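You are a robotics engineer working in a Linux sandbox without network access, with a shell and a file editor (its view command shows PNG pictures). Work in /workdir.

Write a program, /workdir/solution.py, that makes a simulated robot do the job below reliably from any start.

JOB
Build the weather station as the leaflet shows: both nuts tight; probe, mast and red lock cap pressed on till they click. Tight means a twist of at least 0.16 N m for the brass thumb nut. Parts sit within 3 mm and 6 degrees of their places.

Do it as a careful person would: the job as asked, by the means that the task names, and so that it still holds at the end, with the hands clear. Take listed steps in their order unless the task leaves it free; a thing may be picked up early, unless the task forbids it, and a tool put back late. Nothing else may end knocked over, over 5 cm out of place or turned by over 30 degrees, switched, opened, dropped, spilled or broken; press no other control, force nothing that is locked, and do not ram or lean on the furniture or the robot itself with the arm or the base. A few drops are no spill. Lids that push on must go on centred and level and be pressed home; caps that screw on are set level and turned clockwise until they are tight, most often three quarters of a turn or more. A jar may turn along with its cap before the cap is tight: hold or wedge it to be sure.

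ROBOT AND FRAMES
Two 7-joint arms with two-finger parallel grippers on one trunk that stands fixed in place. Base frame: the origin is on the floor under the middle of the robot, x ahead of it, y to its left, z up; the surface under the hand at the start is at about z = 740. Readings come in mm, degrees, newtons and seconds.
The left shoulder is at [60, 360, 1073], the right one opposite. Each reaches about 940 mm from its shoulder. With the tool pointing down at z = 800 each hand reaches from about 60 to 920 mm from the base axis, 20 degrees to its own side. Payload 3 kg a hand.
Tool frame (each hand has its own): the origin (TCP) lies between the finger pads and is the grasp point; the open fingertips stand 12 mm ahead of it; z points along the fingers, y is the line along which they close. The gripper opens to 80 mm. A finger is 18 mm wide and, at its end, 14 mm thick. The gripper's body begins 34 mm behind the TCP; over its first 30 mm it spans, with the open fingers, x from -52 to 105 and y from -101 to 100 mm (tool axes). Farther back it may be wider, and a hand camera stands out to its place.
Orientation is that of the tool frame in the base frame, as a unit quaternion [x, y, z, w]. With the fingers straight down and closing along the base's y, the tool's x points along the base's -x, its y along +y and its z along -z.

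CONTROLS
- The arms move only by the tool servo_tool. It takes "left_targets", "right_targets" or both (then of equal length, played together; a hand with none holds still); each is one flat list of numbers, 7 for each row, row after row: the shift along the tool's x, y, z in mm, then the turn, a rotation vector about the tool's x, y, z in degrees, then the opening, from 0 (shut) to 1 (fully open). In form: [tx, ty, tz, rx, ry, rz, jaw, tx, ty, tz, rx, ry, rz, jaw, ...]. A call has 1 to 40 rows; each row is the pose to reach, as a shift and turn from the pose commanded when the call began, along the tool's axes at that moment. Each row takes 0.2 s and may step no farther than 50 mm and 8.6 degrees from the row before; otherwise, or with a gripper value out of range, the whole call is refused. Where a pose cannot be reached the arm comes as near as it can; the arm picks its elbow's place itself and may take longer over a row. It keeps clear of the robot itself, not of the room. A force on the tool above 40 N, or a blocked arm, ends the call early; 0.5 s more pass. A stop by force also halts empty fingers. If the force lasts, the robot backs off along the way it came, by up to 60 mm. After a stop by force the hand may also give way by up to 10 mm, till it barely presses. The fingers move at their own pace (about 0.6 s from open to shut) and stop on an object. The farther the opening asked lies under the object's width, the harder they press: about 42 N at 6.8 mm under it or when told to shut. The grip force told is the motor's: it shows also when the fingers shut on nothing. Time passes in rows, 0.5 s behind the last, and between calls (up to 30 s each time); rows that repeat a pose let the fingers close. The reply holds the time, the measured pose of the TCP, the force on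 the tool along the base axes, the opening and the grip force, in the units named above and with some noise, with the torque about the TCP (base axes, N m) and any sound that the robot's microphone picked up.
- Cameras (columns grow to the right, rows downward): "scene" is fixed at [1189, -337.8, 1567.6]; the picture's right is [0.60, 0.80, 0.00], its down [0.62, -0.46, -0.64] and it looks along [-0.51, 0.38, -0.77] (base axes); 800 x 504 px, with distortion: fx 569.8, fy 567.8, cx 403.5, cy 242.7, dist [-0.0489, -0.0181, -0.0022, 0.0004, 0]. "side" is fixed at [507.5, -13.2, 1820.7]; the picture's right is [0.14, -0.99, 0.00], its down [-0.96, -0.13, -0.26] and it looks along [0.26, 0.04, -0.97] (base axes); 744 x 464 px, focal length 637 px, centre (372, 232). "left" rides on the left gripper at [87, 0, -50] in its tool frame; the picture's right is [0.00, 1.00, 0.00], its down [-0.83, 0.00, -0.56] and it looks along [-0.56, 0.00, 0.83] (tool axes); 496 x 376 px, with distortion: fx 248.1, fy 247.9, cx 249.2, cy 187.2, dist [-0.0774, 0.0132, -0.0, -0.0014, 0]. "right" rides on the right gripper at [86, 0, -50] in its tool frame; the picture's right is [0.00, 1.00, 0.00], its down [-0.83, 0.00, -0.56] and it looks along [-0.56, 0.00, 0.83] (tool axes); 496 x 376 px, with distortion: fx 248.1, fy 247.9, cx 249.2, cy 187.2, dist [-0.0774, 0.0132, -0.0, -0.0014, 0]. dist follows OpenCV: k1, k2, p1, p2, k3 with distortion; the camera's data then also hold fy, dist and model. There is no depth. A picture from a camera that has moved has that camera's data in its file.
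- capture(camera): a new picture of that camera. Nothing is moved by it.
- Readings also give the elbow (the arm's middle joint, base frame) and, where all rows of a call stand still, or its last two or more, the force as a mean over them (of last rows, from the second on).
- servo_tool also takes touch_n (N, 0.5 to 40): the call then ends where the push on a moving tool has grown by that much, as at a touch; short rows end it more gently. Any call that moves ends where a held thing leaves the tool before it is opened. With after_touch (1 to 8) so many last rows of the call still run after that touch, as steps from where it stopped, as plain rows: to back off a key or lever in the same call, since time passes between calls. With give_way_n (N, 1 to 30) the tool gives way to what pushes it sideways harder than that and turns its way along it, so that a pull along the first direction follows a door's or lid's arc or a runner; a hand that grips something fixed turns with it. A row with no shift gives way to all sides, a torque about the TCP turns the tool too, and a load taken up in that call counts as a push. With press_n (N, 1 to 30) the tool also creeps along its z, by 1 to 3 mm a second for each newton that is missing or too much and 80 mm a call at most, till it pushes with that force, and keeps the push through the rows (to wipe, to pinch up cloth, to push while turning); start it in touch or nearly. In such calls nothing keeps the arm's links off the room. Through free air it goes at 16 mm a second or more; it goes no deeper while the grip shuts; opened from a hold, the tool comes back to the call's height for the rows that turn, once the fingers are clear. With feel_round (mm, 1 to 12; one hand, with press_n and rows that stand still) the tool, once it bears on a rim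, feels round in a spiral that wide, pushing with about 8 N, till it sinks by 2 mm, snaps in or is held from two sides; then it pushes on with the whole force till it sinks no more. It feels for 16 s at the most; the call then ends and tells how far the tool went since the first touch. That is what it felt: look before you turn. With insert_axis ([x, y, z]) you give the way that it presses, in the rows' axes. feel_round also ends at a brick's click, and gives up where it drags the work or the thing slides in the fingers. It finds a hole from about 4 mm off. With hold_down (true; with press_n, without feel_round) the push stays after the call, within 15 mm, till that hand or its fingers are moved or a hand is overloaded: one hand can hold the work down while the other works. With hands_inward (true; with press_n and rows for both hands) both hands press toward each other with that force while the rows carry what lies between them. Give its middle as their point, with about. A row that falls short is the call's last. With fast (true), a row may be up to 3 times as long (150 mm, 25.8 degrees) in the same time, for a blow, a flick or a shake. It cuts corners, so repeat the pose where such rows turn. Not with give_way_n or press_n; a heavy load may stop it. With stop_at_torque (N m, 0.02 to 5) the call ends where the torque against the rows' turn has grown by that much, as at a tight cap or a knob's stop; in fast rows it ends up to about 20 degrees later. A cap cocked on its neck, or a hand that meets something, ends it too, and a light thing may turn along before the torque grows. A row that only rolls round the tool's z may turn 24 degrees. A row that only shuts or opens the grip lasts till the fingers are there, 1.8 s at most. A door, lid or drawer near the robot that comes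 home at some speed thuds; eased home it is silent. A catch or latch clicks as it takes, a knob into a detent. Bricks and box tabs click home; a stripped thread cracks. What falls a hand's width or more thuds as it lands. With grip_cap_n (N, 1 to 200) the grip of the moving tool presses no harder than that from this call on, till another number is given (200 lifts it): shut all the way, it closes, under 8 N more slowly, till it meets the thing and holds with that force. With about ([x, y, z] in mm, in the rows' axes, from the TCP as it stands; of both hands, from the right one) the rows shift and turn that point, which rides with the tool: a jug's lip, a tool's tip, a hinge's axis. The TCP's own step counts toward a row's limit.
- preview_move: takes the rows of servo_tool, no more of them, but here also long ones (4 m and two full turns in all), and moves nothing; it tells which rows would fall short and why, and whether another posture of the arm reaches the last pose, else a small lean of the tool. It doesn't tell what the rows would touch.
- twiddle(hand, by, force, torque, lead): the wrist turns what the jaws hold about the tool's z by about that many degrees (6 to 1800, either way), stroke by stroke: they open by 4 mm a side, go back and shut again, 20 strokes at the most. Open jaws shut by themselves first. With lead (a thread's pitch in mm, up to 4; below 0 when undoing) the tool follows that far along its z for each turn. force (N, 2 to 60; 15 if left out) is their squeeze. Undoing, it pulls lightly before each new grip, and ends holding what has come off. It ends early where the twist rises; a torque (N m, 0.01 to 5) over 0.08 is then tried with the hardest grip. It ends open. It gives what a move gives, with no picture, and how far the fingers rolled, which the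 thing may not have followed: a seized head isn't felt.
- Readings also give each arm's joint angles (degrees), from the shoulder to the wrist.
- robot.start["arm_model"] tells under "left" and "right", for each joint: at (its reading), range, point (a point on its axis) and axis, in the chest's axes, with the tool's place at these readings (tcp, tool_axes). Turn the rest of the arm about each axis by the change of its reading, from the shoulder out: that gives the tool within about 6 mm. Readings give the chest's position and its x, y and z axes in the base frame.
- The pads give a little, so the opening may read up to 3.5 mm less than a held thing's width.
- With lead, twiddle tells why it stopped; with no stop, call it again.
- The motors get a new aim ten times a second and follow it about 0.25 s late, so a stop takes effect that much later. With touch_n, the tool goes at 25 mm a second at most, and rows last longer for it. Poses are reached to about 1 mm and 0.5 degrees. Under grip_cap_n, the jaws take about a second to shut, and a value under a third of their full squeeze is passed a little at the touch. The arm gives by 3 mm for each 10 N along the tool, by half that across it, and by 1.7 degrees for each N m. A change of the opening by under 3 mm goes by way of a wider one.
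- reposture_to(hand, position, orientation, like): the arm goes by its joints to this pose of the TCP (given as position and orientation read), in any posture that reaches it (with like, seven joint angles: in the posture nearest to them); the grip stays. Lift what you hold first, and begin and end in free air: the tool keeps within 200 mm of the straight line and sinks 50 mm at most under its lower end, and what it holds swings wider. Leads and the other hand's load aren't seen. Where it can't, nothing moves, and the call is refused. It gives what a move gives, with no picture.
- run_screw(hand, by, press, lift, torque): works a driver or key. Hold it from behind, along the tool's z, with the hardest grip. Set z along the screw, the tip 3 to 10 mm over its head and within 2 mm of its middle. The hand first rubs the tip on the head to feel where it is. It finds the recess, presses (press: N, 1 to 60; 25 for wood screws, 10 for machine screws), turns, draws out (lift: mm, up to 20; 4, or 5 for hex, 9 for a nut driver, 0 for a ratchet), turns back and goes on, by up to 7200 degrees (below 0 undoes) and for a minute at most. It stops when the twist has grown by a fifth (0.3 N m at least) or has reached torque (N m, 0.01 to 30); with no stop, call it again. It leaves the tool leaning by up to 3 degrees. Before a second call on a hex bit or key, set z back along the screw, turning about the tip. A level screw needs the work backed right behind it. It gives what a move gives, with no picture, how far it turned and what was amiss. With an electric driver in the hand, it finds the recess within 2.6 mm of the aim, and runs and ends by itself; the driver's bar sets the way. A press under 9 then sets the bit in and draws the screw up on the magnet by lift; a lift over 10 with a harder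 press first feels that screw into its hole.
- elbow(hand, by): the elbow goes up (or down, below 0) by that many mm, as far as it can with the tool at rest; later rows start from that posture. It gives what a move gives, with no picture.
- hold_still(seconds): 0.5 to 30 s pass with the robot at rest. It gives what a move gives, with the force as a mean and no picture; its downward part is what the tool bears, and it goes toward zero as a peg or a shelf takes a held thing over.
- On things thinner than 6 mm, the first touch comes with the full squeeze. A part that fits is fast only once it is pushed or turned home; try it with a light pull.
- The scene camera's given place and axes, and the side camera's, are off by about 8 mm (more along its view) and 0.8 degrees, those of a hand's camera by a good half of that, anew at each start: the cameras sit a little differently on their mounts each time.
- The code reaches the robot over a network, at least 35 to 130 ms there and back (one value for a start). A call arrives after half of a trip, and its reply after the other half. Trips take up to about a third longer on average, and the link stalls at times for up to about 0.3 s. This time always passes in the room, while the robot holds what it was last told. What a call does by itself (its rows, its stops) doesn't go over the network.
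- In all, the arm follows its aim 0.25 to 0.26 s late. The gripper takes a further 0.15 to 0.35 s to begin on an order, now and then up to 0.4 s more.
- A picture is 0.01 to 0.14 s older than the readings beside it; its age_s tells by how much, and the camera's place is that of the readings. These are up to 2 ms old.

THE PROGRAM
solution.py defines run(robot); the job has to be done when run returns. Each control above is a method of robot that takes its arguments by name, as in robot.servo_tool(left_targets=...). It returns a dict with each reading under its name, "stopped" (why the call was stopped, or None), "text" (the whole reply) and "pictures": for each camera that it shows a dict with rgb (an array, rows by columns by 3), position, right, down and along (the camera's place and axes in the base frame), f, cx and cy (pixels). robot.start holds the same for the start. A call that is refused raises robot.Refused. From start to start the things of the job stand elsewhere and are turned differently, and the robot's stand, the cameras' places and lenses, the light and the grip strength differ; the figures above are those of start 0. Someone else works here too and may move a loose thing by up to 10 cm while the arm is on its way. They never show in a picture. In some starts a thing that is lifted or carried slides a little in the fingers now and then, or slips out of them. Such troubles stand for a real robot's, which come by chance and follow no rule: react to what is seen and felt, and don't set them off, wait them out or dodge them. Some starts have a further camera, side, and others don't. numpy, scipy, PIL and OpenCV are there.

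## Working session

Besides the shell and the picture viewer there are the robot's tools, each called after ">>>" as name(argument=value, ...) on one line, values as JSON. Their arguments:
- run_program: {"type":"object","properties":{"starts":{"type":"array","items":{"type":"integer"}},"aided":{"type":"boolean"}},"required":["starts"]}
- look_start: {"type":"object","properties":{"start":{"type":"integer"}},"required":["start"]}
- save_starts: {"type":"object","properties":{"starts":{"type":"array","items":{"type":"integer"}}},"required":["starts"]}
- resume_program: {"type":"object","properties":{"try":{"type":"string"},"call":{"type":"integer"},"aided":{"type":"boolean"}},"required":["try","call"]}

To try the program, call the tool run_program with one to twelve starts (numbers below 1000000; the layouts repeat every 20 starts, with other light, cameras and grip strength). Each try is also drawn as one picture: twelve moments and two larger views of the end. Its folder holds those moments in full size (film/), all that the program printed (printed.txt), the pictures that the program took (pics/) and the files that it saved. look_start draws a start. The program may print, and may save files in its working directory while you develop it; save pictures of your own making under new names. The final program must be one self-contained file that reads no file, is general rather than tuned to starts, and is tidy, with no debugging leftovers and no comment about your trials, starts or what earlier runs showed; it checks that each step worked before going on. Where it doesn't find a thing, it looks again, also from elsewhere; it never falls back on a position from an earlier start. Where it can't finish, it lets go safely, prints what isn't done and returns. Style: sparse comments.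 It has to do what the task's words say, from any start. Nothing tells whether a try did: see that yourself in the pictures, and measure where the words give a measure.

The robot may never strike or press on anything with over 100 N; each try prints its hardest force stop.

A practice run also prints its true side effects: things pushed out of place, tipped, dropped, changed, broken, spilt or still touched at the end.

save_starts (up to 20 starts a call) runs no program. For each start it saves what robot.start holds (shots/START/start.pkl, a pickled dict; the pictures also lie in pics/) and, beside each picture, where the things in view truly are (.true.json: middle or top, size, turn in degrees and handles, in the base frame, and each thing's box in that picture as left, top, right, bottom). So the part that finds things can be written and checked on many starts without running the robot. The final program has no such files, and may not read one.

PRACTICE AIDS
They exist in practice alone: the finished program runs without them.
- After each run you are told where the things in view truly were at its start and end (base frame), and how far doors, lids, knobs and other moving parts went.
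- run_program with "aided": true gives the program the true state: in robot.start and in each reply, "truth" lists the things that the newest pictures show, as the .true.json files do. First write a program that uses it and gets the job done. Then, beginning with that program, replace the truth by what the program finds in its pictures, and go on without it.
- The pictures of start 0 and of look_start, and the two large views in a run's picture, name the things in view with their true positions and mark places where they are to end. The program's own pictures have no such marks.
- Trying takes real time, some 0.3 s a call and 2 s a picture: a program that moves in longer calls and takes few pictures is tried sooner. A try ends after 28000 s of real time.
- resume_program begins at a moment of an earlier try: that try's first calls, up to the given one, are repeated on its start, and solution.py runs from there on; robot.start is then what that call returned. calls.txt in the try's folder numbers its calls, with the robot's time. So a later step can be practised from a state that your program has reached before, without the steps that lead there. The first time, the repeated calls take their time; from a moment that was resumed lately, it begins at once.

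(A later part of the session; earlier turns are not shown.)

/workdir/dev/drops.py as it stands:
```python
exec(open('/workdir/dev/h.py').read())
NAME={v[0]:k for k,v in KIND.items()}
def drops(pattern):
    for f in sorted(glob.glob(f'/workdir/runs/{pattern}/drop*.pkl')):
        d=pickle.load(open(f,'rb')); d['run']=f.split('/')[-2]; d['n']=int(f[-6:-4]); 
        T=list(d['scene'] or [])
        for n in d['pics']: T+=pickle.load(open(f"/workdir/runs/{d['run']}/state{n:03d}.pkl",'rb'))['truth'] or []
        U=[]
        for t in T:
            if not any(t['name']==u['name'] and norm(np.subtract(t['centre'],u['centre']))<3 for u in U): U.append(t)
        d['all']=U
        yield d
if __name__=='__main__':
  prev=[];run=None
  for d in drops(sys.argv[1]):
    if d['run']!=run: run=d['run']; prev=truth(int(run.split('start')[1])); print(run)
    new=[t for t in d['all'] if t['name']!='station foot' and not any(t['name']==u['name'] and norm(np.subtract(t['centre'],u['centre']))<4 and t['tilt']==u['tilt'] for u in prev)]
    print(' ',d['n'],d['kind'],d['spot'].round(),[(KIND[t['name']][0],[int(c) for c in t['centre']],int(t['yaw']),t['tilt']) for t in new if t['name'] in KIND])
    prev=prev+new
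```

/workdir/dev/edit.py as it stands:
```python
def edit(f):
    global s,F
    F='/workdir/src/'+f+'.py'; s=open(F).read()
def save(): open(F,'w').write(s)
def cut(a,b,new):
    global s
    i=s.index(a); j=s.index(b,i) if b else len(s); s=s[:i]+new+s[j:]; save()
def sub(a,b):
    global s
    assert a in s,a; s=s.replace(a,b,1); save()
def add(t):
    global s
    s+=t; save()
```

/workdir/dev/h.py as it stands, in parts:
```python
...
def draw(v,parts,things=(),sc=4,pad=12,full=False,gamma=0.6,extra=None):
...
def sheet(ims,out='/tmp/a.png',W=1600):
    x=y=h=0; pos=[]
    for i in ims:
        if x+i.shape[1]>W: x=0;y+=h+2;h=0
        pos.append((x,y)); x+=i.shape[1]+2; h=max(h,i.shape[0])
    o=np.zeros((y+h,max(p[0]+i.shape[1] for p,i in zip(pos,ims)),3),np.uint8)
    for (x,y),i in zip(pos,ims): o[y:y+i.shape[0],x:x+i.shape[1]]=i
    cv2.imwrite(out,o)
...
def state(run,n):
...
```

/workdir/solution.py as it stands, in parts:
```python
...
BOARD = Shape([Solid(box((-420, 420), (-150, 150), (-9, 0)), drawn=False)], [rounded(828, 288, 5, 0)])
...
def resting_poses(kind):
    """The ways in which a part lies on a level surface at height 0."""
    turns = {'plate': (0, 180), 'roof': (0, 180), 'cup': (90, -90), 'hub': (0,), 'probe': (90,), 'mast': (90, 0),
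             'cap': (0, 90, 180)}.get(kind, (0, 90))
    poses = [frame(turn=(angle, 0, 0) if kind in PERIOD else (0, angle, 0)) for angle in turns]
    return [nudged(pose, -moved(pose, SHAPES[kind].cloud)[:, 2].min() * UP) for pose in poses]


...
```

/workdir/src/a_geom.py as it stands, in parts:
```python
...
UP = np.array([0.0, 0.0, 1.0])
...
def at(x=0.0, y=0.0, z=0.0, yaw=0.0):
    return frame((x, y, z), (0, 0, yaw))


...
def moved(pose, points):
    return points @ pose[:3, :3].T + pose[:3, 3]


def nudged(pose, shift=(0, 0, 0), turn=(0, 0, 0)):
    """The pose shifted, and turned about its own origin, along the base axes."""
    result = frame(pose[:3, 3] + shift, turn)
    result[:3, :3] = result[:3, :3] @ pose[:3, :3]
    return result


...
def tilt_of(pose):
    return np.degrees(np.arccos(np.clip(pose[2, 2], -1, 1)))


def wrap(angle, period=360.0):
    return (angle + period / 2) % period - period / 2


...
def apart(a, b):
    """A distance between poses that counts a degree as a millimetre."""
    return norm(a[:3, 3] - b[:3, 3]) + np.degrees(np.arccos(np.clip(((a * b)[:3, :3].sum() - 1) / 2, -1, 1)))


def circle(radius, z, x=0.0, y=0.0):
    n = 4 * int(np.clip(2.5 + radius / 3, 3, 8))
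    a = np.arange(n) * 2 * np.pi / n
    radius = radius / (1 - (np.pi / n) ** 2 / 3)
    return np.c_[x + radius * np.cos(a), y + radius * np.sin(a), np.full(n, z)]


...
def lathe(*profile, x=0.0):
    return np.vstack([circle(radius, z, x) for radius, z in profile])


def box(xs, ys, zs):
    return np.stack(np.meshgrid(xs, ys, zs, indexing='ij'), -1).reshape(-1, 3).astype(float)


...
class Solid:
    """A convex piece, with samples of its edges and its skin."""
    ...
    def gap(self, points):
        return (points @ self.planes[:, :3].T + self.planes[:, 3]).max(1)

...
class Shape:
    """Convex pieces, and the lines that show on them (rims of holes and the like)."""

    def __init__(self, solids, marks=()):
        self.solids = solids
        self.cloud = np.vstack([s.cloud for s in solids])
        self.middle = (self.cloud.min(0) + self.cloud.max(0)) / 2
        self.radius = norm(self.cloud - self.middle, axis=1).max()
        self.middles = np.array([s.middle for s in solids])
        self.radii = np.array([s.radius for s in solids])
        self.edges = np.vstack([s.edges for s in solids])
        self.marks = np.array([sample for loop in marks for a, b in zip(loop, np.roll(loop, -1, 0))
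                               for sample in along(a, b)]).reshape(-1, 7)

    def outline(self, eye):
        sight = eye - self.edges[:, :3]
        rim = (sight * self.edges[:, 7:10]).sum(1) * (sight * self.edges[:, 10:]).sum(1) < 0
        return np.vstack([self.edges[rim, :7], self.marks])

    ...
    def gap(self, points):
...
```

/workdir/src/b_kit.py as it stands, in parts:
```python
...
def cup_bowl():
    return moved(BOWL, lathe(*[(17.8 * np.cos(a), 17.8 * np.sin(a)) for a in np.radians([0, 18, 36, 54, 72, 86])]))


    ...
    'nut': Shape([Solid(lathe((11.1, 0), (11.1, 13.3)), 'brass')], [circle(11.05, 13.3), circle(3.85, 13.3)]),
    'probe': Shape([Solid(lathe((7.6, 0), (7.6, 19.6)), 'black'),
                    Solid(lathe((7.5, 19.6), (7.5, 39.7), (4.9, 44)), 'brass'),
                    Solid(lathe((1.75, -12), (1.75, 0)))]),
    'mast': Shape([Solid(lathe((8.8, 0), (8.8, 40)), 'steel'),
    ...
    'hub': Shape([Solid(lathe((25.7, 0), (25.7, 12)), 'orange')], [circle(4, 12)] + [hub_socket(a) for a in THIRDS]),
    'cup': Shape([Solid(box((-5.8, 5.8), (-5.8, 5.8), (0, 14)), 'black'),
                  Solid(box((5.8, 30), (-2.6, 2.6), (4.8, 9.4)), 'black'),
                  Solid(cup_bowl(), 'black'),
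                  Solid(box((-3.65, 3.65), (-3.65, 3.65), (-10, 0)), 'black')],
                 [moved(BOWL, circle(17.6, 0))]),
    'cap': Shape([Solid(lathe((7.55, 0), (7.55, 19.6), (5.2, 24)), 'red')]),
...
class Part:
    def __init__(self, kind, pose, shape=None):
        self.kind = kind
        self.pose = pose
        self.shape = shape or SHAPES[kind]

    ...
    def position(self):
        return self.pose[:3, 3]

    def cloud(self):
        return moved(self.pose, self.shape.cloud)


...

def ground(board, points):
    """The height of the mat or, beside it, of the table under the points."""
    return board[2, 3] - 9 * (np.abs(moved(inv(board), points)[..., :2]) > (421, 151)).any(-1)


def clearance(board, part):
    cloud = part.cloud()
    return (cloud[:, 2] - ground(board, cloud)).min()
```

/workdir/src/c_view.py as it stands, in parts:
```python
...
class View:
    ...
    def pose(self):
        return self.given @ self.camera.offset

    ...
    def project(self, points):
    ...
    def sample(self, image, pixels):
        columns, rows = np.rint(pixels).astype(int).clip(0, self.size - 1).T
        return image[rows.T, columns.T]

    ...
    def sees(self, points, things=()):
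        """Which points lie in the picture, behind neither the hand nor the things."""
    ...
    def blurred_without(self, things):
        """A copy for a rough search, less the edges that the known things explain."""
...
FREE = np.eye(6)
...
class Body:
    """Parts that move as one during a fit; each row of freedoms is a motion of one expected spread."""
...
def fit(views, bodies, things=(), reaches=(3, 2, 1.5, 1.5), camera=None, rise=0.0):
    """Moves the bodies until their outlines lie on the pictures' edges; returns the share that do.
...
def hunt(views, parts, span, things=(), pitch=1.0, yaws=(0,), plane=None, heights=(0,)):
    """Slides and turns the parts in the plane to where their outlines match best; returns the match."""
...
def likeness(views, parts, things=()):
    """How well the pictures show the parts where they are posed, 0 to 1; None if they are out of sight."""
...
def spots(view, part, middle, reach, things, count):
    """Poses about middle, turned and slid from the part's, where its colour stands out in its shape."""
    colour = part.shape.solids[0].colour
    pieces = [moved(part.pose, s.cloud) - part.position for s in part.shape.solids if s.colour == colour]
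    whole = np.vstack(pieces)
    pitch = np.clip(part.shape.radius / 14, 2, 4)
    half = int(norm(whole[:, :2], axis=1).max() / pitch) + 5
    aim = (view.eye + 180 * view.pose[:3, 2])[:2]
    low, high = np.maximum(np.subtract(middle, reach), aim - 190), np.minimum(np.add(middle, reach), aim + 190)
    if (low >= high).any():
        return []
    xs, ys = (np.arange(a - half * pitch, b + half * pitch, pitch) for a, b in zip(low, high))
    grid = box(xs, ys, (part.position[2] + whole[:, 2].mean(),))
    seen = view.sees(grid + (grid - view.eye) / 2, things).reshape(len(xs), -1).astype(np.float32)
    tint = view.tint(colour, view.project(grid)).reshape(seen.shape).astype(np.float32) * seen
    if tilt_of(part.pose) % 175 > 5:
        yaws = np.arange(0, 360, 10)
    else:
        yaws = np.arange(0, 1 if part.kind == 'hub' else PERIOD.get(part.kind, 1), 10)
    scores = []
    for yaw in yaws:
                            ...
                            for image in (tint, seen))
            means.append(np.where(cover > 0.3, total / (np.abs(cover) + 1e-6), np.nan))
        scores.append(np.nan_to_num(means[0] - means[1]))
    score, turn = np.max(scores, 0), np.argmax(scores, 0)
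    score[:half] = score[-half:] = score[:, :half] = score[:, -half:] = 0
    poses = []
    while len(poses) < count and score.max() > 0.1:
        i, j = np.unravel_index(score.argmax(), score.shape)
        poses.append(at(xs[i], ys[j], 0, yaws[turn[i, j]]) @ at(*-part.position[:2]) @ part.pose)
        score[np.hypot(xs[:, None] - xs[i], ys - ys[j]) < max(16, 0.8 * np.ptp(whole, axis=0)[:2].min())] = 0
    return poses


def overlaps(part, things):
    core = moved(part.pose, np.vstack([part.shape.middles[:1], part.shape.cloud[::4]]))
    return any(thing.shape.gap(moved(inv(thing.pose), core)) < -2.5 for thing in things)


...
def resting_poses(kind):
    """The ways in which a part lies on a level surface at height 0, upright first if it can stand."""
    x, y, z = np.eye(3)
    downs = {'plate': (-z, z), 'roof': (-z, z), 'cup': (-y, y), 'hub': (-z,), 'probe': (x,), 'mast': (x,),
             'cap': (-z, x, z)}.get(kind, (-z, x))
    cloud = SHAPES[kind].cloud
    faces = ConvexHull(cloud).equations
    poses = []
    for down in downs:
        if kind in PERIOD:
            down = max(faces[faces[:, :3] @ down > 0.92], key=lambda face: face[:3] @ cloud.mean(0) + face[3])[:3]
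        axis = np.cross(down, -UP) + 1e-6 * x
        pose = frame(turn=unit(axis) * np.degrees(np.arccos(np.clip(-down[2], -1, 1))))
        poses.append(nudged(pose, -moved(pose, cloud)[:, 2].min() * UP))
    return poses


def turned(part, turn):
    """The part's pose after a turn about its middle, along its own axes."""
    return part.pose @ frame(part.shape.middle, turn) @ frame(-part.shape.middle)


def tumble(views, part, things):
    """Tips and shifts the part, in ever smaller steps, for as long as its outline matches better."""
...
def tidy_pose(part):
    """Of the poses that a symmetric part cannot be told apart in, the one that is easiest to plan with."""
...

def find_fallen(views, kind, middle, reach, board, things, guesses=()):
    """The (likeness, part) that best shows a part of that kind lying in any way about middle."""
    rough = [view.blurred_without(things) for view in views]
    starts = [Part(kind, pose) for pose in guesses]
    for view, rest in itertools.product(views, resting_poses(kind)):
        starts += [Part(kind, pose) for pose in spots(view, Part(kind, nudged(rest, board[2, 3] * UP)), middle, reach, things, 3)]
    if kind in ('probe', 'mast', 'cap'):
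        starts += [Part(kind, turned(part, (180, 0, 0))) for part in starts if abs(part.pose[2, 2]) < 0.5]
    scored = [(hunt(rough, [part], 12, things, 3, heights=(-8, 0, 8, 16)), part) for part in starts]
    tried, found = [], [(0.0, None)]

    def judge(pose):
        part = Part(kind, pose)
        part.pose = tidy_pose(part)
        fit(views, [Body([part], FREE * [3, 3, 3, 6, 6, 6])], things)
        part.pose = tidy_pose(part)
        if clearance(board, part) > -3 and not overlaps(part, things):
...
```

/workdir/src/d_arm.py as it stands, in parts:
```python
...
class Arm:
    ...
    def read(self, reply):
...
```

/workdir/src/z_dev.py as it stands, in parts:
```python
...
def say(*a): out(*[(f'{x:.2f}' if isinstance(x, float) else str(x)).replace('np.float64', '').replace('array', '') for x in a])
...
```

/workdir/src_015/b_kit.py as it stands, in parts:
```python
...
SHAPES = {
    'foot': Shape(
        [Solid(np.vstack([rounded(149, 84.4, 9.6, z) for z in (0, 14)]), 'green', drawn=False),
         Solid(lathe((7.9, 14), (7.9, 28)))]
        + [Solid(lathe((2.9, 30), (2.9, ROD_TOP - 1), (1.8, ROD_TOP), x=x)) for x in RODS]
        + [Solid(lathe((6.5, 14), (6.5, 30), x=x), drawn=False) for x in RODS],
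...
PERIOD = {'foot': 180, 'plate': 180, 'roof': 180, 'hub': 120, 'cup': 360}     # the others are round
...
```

View /tmp/a.png

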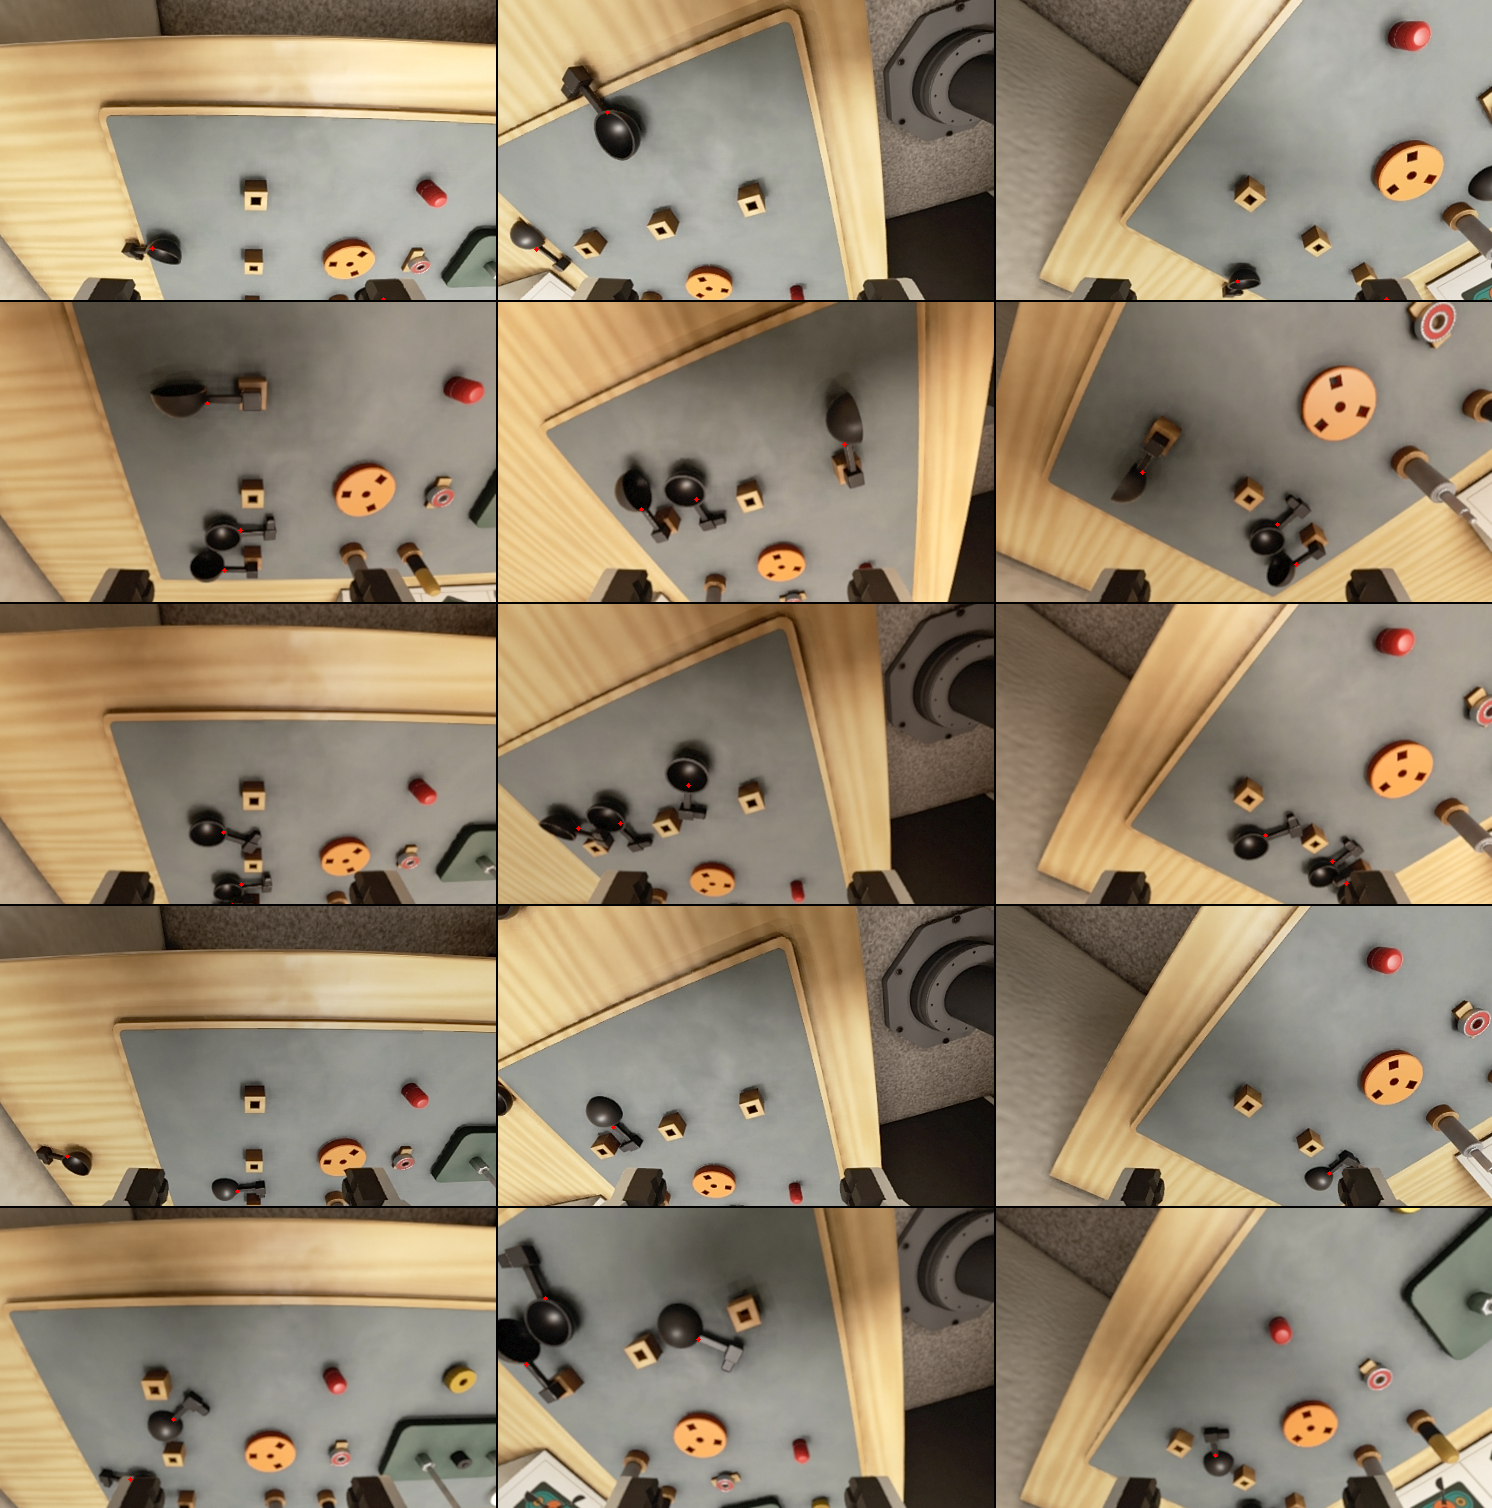

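```bash
cd /workdir/dev; cat > t15.py <<'EOF'
import sys
__name__='x'; exec(open('/workdir/dev/drops.py').read())
ims=[]
for d in drops('01[78]*'):
  for key,c,yaw in (('0:0',(809,-273,756),-92),('0:2',(724,-291,756),-121),('7:1',(813,-87,756),None),('9:1',(803,-323,756),79)):
    if f"{d['run'][-1]}:{d['n']}"!=key or yaw is None: continue
    V=[state(d['run'],p) for p in d['pics']]; s=V[0][1]; V=[v for v,_ in V]
    things=s['built']+s['loose']+s['holders']
    p=Part('cup',at(yaw=yaw)@resting_poses('cup')[1]); p.pose=nudged(p.pose,np.array(c)-moved(p.pose,p.shape.middle))
    print(key,likeness(V,[p],things),[round(likeness([v],[p],things) or 0,2) for v in V])
    ims+=[draw(v,[p],things,4,8) for v in V[:2]]
    for v in V:
        S=spots(v,Part('cup',nudged(resting_poses('cup')[1],749*UP)),d['spot'][:2],170,things,3)
        print('   ',[((moved(T,p.shape.middle)-c).round(),round(wrap(np.degrees(np.arctan2(T[1,0],T[0,0]))-yaw))) for T in S])
    fit(V,[Body([p],FREE*[3,3,3,6,6,6])],things); print('  fit',likeness(V,[p],things),moved(p.pose,p.shape.middle)-c,p.pose[2,:3],p.cloud()[:,2].min())
sheet(ims,W=1200)
EOF
python3 t15.py
```

```text
0:0 0.15427999429093509 [np.float64(0.17), np.float64(0.09), np.float64(0.22)]
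    [(array([ 42., -31.,   0.]), 69), (array([ 39., -36.,   0.]), -111), (array([ 9., -8.,  0.]), -51)]
    [(array([-1., -3.,  0.]), 9), (array([12., -8.,  0.]), -51), (array([-244.,   92.,    0.]), -121)]
    [(array([ 41., -41.,   0.]), 59), (array([ 30., -37.,   0.]), -131), (array([ 24., -14.,   0.]), -31)]
  fit 0.3557154140850608 [ 0.71 -0.99 -0.59] [ 0.1  -0.99 -0.1 ] 748.1760273231394
0:2 0.18422937062656122 [np.float64(0.16), np.float64(0.21), np.float64(0.18)]
    [(array([-185.,  166.,    0.]), 8), (array([133.,  -3.,   0.]), 108), (array([ 0., -1.,  0.]), 18)]
    [(array([135.,   9.,   0.]), 58), (array([130.,  -0.,   0.]), 108), (array([85., 16.,  0.]), 48)]
    [(array([110.,  12.,   0.]), 178), (array([96., 15.,  0.]), 138), (array([111.,  10.,   0.]), 8)]
  fit 0.35997025311081415 [ 0.5  -0.34 -0.41] [ 0.1  -0.99 -0.06] 748.3570288290296
9:1 0.3334332552431236 [np.float64(0.35), np.float64(0.34), np.float64(0.31)]
    [(array([ 12., -23.,   0.]), 88), (array([ 11., -10.,   0.]), 128), (array([-1., -2.,  0.]), -172)]
    [(array([32., 21.,  0.]), 118), (array([23., 32.,  0.]), 178), (array([4., 2., 0.]), -22)]
    [(array([49., -6.,  0.]), -112), (array([12.,  4.,  0.]), -32), (array([18., 18.,  0.]), -102)]
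  fit 0.378967111760763 [-0.01 -0.41 -0.67] [ 0.13 -0.99  0.02] 747.6945093407537
```

View /tmp/a.png

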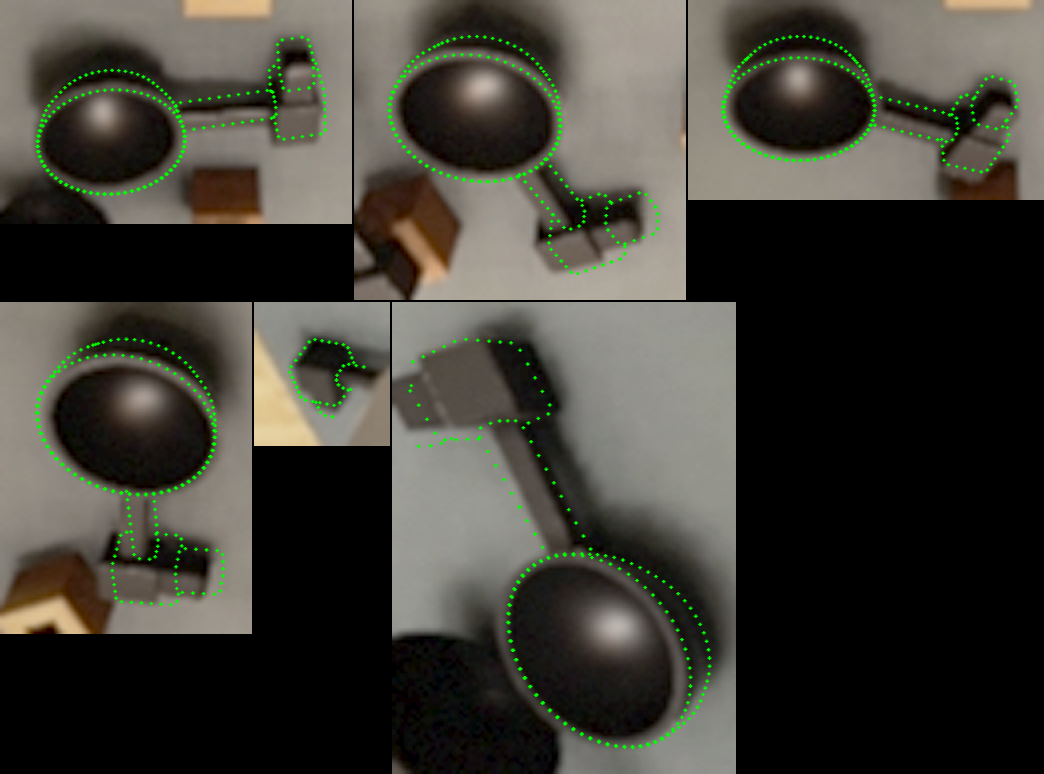

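```bash
cd /workdir; cat > /tmp/e.py <<'EOF'
exec(open('dev/edit.py').read())
edit('a_geom')
sub('''        rim = (sight * self.edges[:, 7:10]).sum(1) * (sight * self.edges[:, 10:]).sum(1) < 0
        return np.vstack([self.edges[rim, :7], self.marks])''','''        one, other = ((sight * self.edges[:, i:i + 3]).sum(1) > 0 for i in (7, 10))
        return np.vstack([self.edges[(one != other) | (one & self.creases), :7], self.marks])''')
sub("def __init__(self, solids, marks=()):","def __init__(self, solids, marks=(), creased=False):")
sub('''        self.marks = np.array(''','''        self.creases = creased & (np.abs((self.edges[:, 7:10] * self.edges[:, 10:]).sum(1)) < 0.01)
        self.marks = np.array(''')
edit('b_kit')
sub("[moved(BOWL, circle(17.6, 0))]),","[moved(BOWL, circle(16.1, 0))], creased=True),")
sub("""Shape([Solid(box((-5.8, 5.8), (-5.8, 5.8), (0, 14)), 'black'),
""","""Shape([Solid(cup_bowl(), 'black'),
                  Solid(box((-5.8, 5.8), (-5.8, 5.8), (0, 14)), 'black'),
""")
sub("""                  Solid(cup_bowl(), 'black'),
                  Solid(box((-3.65""","""                  Solid(box((-3.65""")
edit('c_view')
sub("""    pieces = [moved(part.pose, s.cloud) - part.position for s in part.shape.solids if s.colour == colour]
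""","""    centre = moved(part.pose, part.shape.middles[0])
    pieces = [moved(part.pose, s.cloud) - centre for s in part.shape.solids if s.colour == colour]
""")
sub("(part.position[2] + whole[:, 2].mean(),)","(centre[2],)")
sub("at(*-part.position[:2]) @ part.pose)","at(*-centre[:2]) @ part.pose)")
sub("""    scored = [(hunt(""","""    if kind == 'cup':
        for part in starts:
            hunt(rough, [part], 6, things, 3, range(0, 360, 15), at(*moved(part.pose, BOWL[:3, 3])), (-9, 0))
    scored = [(hunt(""")
EOF
python3 /tmp/e.py; cd dev; rm /tmp/f_*.pkl
(timeout 550 python3 -u t13.py cup > /tmp/o1.txt 2>&1 &  timeout 550 python3 -u t13.py probe,mast,nut > /tmp/o2.txt 2>&1; wait); cat /tmp/o1.txt /tmp/o2.txt
```

```text
3 0 cup 0.42 [824. -88. 757.] 89 low -0.9 | truth (array([ 0., -0.,  1.]), 90) 14.9
3 1 cup 0.46 [ 903. -263.  755.] 71 low -0.4 | truth (array([ 0., -0.,  1.]), 71) 15.2
3 2 cup 0.41 [ 737. -354.  754.] 78 low -0.3 | truth (array([0., 0., 0.]), 77) 13.2
0 0 cup 0.36 [ 809. -274.  756.] 87 low -0.4 | truth (array([-0.,  1.,  0.]), 90) 14.8
018_start0 1 cup NONE
0 2 cup 0.36 [ 724. -291.  756.] 92 low -0.4 | truth (array([ 0., -0., -0.]), 90) 16.3
4 0 cup 0.38 [ 814. -280.  757.] 89 low -1.1 | truth (array([-0.,  0.,  1.]), 90) 14.0
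4 1 cup 0.46 [ 918. -368.  747.] 91 low -0.4 | truth (array([-0., -0.,  0.]), 90) 12.5
4 2 cup 0.13 [ 517. -311.  752.] 82 low 1.5 | truth (array([297.,  31.,   6.]), 90) 10.4
018_start7 0 cup NONE
7 1 cup 0.34 [812. -87. 757.] 89 low 0.4 | truth (array([ 1., -0., -1.]), 90) 13.9
7 2 cup 0.37 [ 757. -296.  757.] 91 low 0.0 | truth (array([ 0.,  0., -1.]), 90) 11.8
9 0 cup 0.21 [ 799. -325.  761.] 85 low 1.8 | truth (array([ 5.,  2., -5.]), 90) 13.2
9 1 cup 0.4 [ 709. -253.  757.] 92 low -0.9 | truth (array([0., 0., 1.]), 90) 10.8
9 2 cup 0.35 [ 920. -203.  753.] 71 low -0.5 | truth (array([-1., -1.,  0.]), 71) 11.9
3 6 mast 0.42 [804. -71. 760.] 87 low 0.2 | truth (array([0., 0., 0.]), 86) 5.4
017_start3 7 probe NONE
3 8 nut 0.61 [682.  70. 755.] 2 low -1.0 | truth (array([-0., -0., -0.]), 0) 5.4
3 9 nut 0.58 [663.  14. 755.] 2 low -0.7 | truth (array([ 0., -0., -0.]), 0) 5.1
0 6 mast 0.35 [801. -76. 760.] 83 low -1.8 | truth (array([ 1., -0., -2.]), 90) 4.8
0 7 probe 0.44 [815. -16. 757.] 92 low -0.4 | truth (array([-0., -1.,  0.]), 91) 5.0
0 8 nut 0.6 [670.  73. 755.] 2 low -0.7 | truth (array([-1.,  0., -0.]), 0) 6.2
0 9 nut 0.62 [670.   3. 755.] 1 low -0.5 | truth (array([ 0., -0., -0.]), 0) 5.3
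4 5 mast 0.26 [ 953. -111.  772.] 101 low 22.1 | truth (array([-113.,  -39.,   19.]), 0) 4.8
4 6 nut 0.56 [693.  50. 755.] 2 low -0.9 | truth (array([-1., -0.,  0.]), 0) 5.6
4 7 nut 0.31 [753. -76. 777.] 34 low 16.7 | truth (array([-84.,  77., -18.]), 44) 5.2
7 6 mast 0.27 [ 981. -101.  773.] 91 low 24.2 | truth (array([-189.,  -24.,  -15.]), 90) 4.6
018_start7 7 probe NONE
7 8 nut 0.6 [666.  73. 755.] 2 low -1.1 | truth (array([-0.,  0.,  0.]), 0) 4.9
7 9 nut 0.59 [682.  19. 755.] 3 low -1.0 | truth (array([ 0.,  0., -0.]), 0) 6.1
9 6 mast 0.22 [ 917. -137.  758.] 86 low 6.7 | truth (array([-127.,   95.,   31.]), 0) 6.2
018_start9 7 probe NONE
```

```bash
cd /workdir/dev; cat > t14.py <<'EOF'
import sys
__name__='x'; exec(open('/workdir/dev/drops.py').read())
ims=[]
for d in drops('01[78]*'):
    if f"{d['run'][-1]}:{d['n']}" not in sys.argv[1:]: continue
    T=[u for u in d['all'] if u['name']==NAME[d['kind']]]
    print(d['run'],d['n'],d['spot'].round(),[(u['centre'],u['yaw'],u['tilt']) for u in T])
    if not T: continue
    u=max(T,key=lambda u:u['tilt'])
    for p in d['pics']:
        v,s=state(d['run'],p); im=(255*(v.raw[...,::-1]/255.)**.7).astype(np.uint8).copy()
        c=v.project(np.array([u['centre']]))[0]
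        im=cv2.resize(cv2.getRectSubPix(im,(100,100),tuple(c.tolist())),None,fx=2,fy=2,interpolation=cv2.INTER_CUBIC); cv2.putText(im,f"{d['run'][-1]}:{d['n']}",(2,12),0,.45,(0,0,255))
        ims.append(im)
sheet(ims,W=1220)
EOF
python3 t14.py 3:7 0:6 4:5 4:7 7:5 7:6 7:7 9:6 9:7 0:1
```

```text
017_start3 7 [800. -26. 925.] [([854.0, -4.0, 757.0], 95.0, 91)]
018_start0 1 [ 846. -264.  955.] [([680.0, -291.0, 773.0], -90.0, 2), ([810.0, -274.0, 756.0], -92.0, 92), ([851.0, -286.0, 760.0], -33.0, 109)]
018_start0 6 [806. -71. 951.] [([802.0, -76.0, 758.0], -145.0, 90)]
018_start4 5 [ 841. -151.  950.] [([840.0, -150.0, 791.0], -83.0, 0)]
018_start4 7 [666.   4. 847.] [([692.0, 50.0, 755.0], -90.0, 0), ([669.0, 1.0, 759.0], -99.0, 44)]
018_start7 5 [757.  -8. 980.] [([779.0, -40.0, 760.0], 174.0, 90)]
018_start7 6 [ 829. -127.  950.] [([792.0, -125.0, 758.0], 87.0, 90)]
018_start7 7 [798. -26. 925.] [([785.0, 81.0, 771.0], 168.0, 91)]
018_start9 6 [777. -13. 952.] [([790.0, -42.0, 789.0], -76.0, 0)]
018_start9 7 [813. -50. 925.] [([814.0, 59.0, 763.0], -150.0, 64)]
```

View /tmp/a.png

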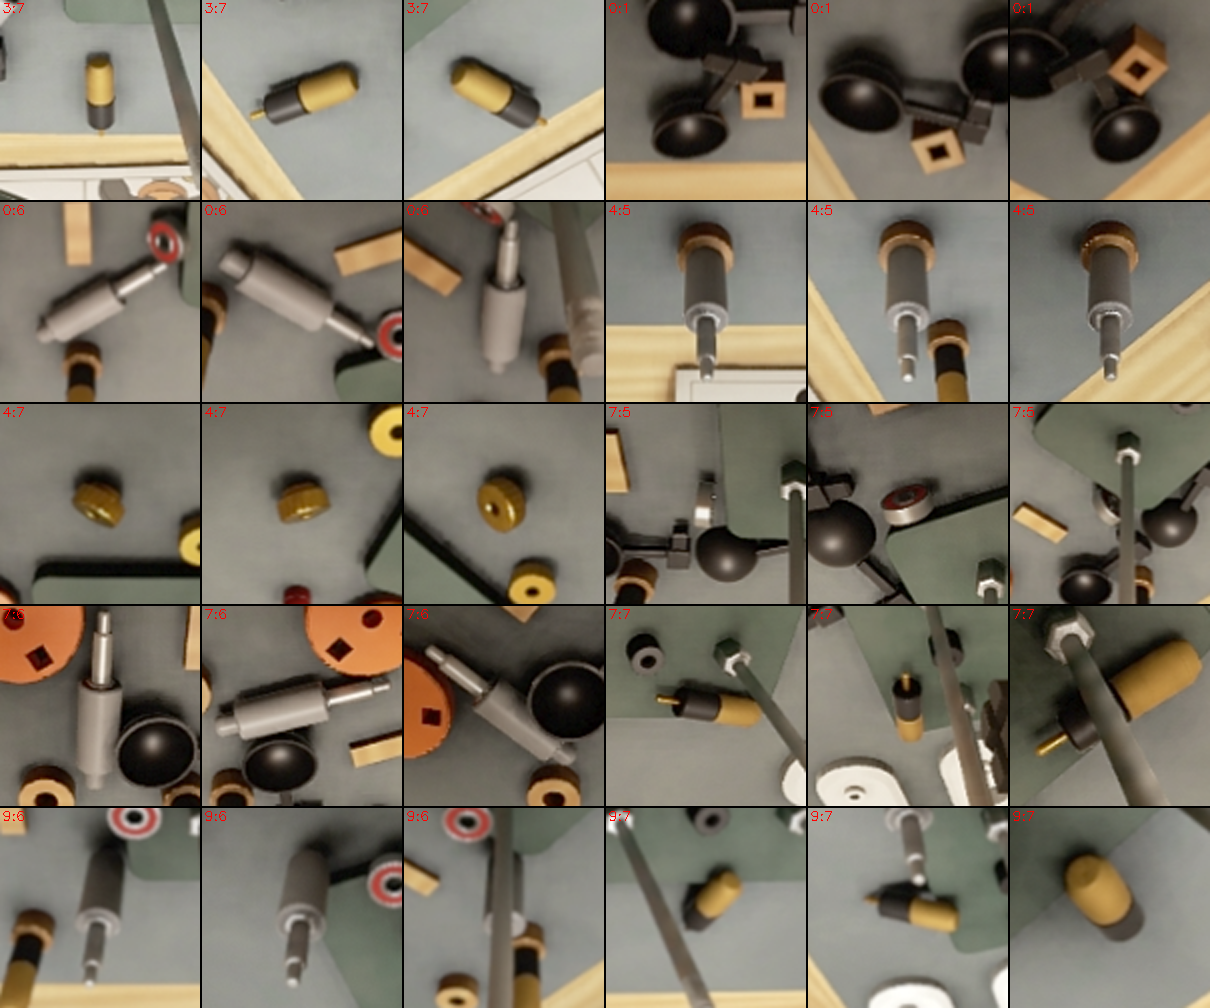

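```bash
cd /workdir; cat > /tmp/e.py <<'EOF'
exec(open('dev/edit.py').read())
edit('b_kit')
sub("""Shape([Solid(lathe((7.6, 0), (7.6, 19.6)), 'black'),
                    Solid(lathe((7.5, 19.6), (7.5, 39.7), (4.9, 44)), 'brass'),
""","""Shape([Solid(lathe((7.5, 19.6), (7.5, 39.7), (4.9, 44)), 'brass'),
                    Solid(lathe((7.6, 0), (7.6, 19.6)), 'black'),
""")
cut("\n\ndef ground(board", None, '''

def ground(board, points):
    """The height of the mat or, beside it, of the table under the points."""
    return board[2, 3] - 9 * (np.abs(moved(inv(board), points)[..., :2]) > (421, 151)).any(-1)


def on_table(board, points):
    """Which points lie over the table, short of the leaflet."""
    x, y, _ = moved(inv(board), points).T
    return (np.abs(x) < 560) & (y > -205) & (y < np.where(np.abs(x) < 240, 172, 300))


def clearance(board, part):
    cloud = part.cloud()
    return (cloud[:, 2] - ground(board, cloud)).min()
''')
edit('c_view')
sub("'probe': (x,), 'mast': (x,),","'probe': (x,), 'mast': (x, -z),")
sub("level surface at height 0, upright first if it can stand.","level surface at height 0.")
cut("def find_fallen(", None, '''def oddities(views, board, middle, reach, things, count):
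    """Points about middle where the views show edges that nothing known explains."""
    steps = np.arange(-reach, reach, 4)
    grid = box(middle[0] + steps, middle[1] + steps, (0,))
    grid[:, 2] = ground(board, grid) + 7
    total = cover = 0
    for view in views:
        seen = (view.sees(grid, things) & on_table(board, grid)).reshape(len(steps), -1).astype(np.float32)
        edges = norm(view.sample(view.grain, view.project(grid)), axis=1).reshape(seen.shape)
        total = total + cv2.GaussianBlur(edges * seen, (0, 0), 2)
        cover = cover + cv2.GaussianBlur(seen, (0, 0), 2)
    score, points = (total / (cover + 0.6)).ravel(), []
    while len(points) < count and score.max() > 0.03:
        points.append(grid[score.argmax()])
        score[norm(grid - points[-1], axis=1) < 28] = 0
    return points


def lies_freely(part, board, things):
    """Whether the part rests on something without sinking into anything."""
    cloud = part.cloud()
    propped = any(thing.shape.gap(moved(inv(thing.pose), cloud)) < 3 for thing in things)
    return (-3 < clearance(board, part) < (200 if propped else 3) and not overlaps(part, things)
            and on_table(board, cloud.mean(0)))


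def find_fallen(views, kind, middle, reach, board, things, guesses=()):
    """The (likeness, part) that best shows a part of that kind lying in any way about middle."""
    shape, rests = SHAPES[kind], resting_poses(kind)
    rough = [view.blurred_without([*things, Part('board', board, BOARD)]) for view in views]
    lying = Part(kind, nudged(rests[0], board[2, 3] * UP))
    points = [moved(pose, shape.middles[0]) for view in views for pose in spots(view, lying, middle, reach, things, 3)]
    points += oddities(rough, board, middle, reach, things, 5) if shape.radius < 50 else []
    starts = [Part(kind, pose) for pose in guesses]
    for (i, point), rest in itertools.product(enumerate(points), rests):
        if on_table(board, point) and all(norm((point - other)[:2]) > 9 for other in points[:i]):
            plane = at(*point[:2], ground(board, point))
            starts.append(Part(kind, plane @ at(*-moved(rest, shape.middles[0])[:2]) @ rest))
            upright = abs(rest[2, 2]) > 0.99
            yaws = range(0, PERIOD.get(kind, 1) if upright else 360, 15 if shape.radius < 50 else 9)
            hunt(rough, starts[-1:], 15, things, 3, yaws, plane, (0, 7, 14))
    scored = [(hunt(rough, [part], 12, things, 3, heights=(-8, 0, 8, 16)), part) for part in starts]
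    tried, found = [], [(0.0, None)]
    for _, start in sorted(scored, key=lambda item: -item[0]):
        if len(tried) < 7 and all(apart(start.pose, pose) > 25 for pose in tried):
            tried.append(start.pose)
            for flip in (0, 180) if kind in ('plate', 'roof') else (0,):
                part = Part(kind, turned(start, (flip, 0, 0)))
                tumble(rough, part, things)
                start.pose = part.pose = tidy_pose(part)
                fit(views, [Body([part], FREE * [3, 3, 3, 6, 6, 6])], things)
                part.pose = tidy_pose(part)
                if lies_freely(part, board, things):
                    found.append((likeness(views, [part], things) or 0.0, part))
                say('    try', round(likeness(views, [part], things) or 0, 2), moved(part.pose, part.shape.middle).round(), round(tilt_of(part.pose)), round(clearance(board, part), 1), found[-1][1] is part)  # DEV
    return max(found, key=lambda item: item[0])
''')
EOF
python3 /tmp/e.py; cd dev
(timeout 570 python3 -u t13.py cup,bearing > /tmp/o1.txt 2>&1 &  timeout 570 python3 -u t13.py probe,mast,nut,hub,cap > /tmp/o2.txt 2>&1; wait); cat /tmp/o1.txt /tmp/o2.txt | sed 's/array//; s/truth//'
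```

```text
017_start3 0 cup NONE
3 1 cup 0.13 [ 811. -111.  761.] 101 low -0.3 |  (([13., 23., -3.]), 90) 17.9
3 2 cup 0.18 [ 739. -355.  757.] 93 low -0.6 |  (([-2.,  1., -3.]), 77) 15.8
3 5 bearing 0.42 [ 828. -102.  756.] 23 low -0.7 |  (([-68.,  50.,  -4.]), 180) 6.6
0 0 cup 0.26 [ 809. -272.  765.] 66 low -1.1 |  (([ 0., -1., -9.]), 90) 20.0
018_start0 1 cup NONE
0 2 cup 0.36 [ 724. -291.  756.] 87 low -0.9 |  (([-0.,  0.,  0.]), 90) 23.0
018_start0 5 bearing NONE
4 0 cup 0.38 [ 814. -280.  757.] 89 low -1.1 |  (([-0.,  0.,  1.]), 90) 19.7
4 1 cup 0.46 [ 918. -368.  747.] 91 low -0.4 |  (([-0., -0.,  0.]), 90) 21.6
018_start4 2 cup NONE
018_start7 0 cup NONE
7 1 cup 0.42 [816. -16. 758.] 89 low -0.5 |  (([0., 0., 0.]), 90) 23.2
7 2 cup 0.37 [ 757. -296.  757.] 91 low 0.0 |  (([ 0.,  0., -1.]), 90) 22.1
018_start7 5 bearing NONE
9 0 cup 0.37 [ 803. -323.  756.] 90 low -0.3 |  (([ 1., -0., -0.]), 90) 24.1
9 1 cup 0.4 [ 709. -253.  757.] 92 low -0.9 |  (([0., 0., 1.]), 90) 17.6
9 2 cup 0.35 [ 920. -203.  753.] 71 low -0.6 |  (([-1., -1.,  0.]), 71) 19.3
9 5 bearing 0.33 [757. -27. 766.] 6 low 12.9 |  (([-0.,  0., -0.]), 0) 7.8
3 3 hub 0.61 [ 751. -149.  755.] 1 low -0.6 |  (([ 0., -1.,  0.]), 0) 5.7
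3 4 cap 0.66 [ 664. -100.  761.] 0 low -0.1 |  None 4.4
3 6 mast 0.42 [804. -71. 759.] 87 low 0.1 |  (([0., 0., 1.]), 86) 9.7
3 7 probe 0.47 [854.  -4. 757.] 91 low -0.3 |  (([-0.,  0.,  0.]), 91) 9.6
3 8 nut 0.61 [682.  70. 755.] 2 low -1.0 |  (([-0., -0., -0.]), 0) 9.1
3 9 nut 0.58 [663.  14. 755.] 2 low -0.7 |  (([ 0., -0., -0.]), 0) 7.7
0 3 hub 0.61 [ 761. -161.  754.] 0 low -0.5 |  (([0., 0., 1.]), 0) 6.3
0 4 cap 0.67 [ 669. -111.  761.] 0 low -0.0 |  None 4.3
0 6 mast 0.36 [801. -76. 760.] 83 low -1.7 |  (([ 1., -0., -2.]), 90) 7.0
0 7 probe 0.44 [815. -16. 757.] 92 low -0.4 |  (([-0., -1.,  0.]), 91) 8.2
0 8 nut 0.59 [670.  73. 755.] 3 low -1.0 |  (([-1.,  0., -0.]), 0) 7.9
0 9 nut 0.62 [670.   3. 755.] 1 low -0.5 |  (([ 0., -0., -0.]), 0) 7.7
4 3 hub 0.58 [746. -69. 763.] 22 low -0.3 |  (([-1., -0.,  1.]), 22) 7.1
4 4 cap 0.66 [690. -66. 761.] 1 low 0.2 |  None 6.9
4 5 mast 0.22 [1007. -252.  748.] 91 low -0.3 |  (([-167.,  102.,   43.]), 0) 11.4
4 6 nut 0.57 [693.  50. 755.] 2 low -0.9 |  (([-1., -0.,  0.]), 0) 10.5
018_start4 7 nut NONE
7 3 hub 0.62 [ 755. -157.  755.] 1 low -0.4 |  (([0., 0., 0.]), 0) 7.5
7 4 cap 0.65 [ 665. -111.  760.] 1 low -0.6 |  None 6.2
7 6 mast 0.42 [ 791. -125.  758.] 90 low 0.3 |  (([ 1.,  0., -0.]), 90) 11.7
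018_start7 7 probe NONE
7 8 nut 0.6 [666.  73. 755.] 2 low -1.1 |  (([-0.,  0.,  0.]), 0) 8.6
7 9 nut 0.59 [682.  19. 755.] 3 low -1.1 |  (([-0.,  0., -0.]), 0) 9.9
9 3 hub 0.59 [ 756. -156.  755.] 1 low -0.1 |  (([-1.,  0.,  0.]), 0) 9.0
9 4 cap 0.58 [719. -20. 775.] 1 low 13.8 |  None 6.1
018_start9 6 mast NONE
018_start9 7 probe NONE
```

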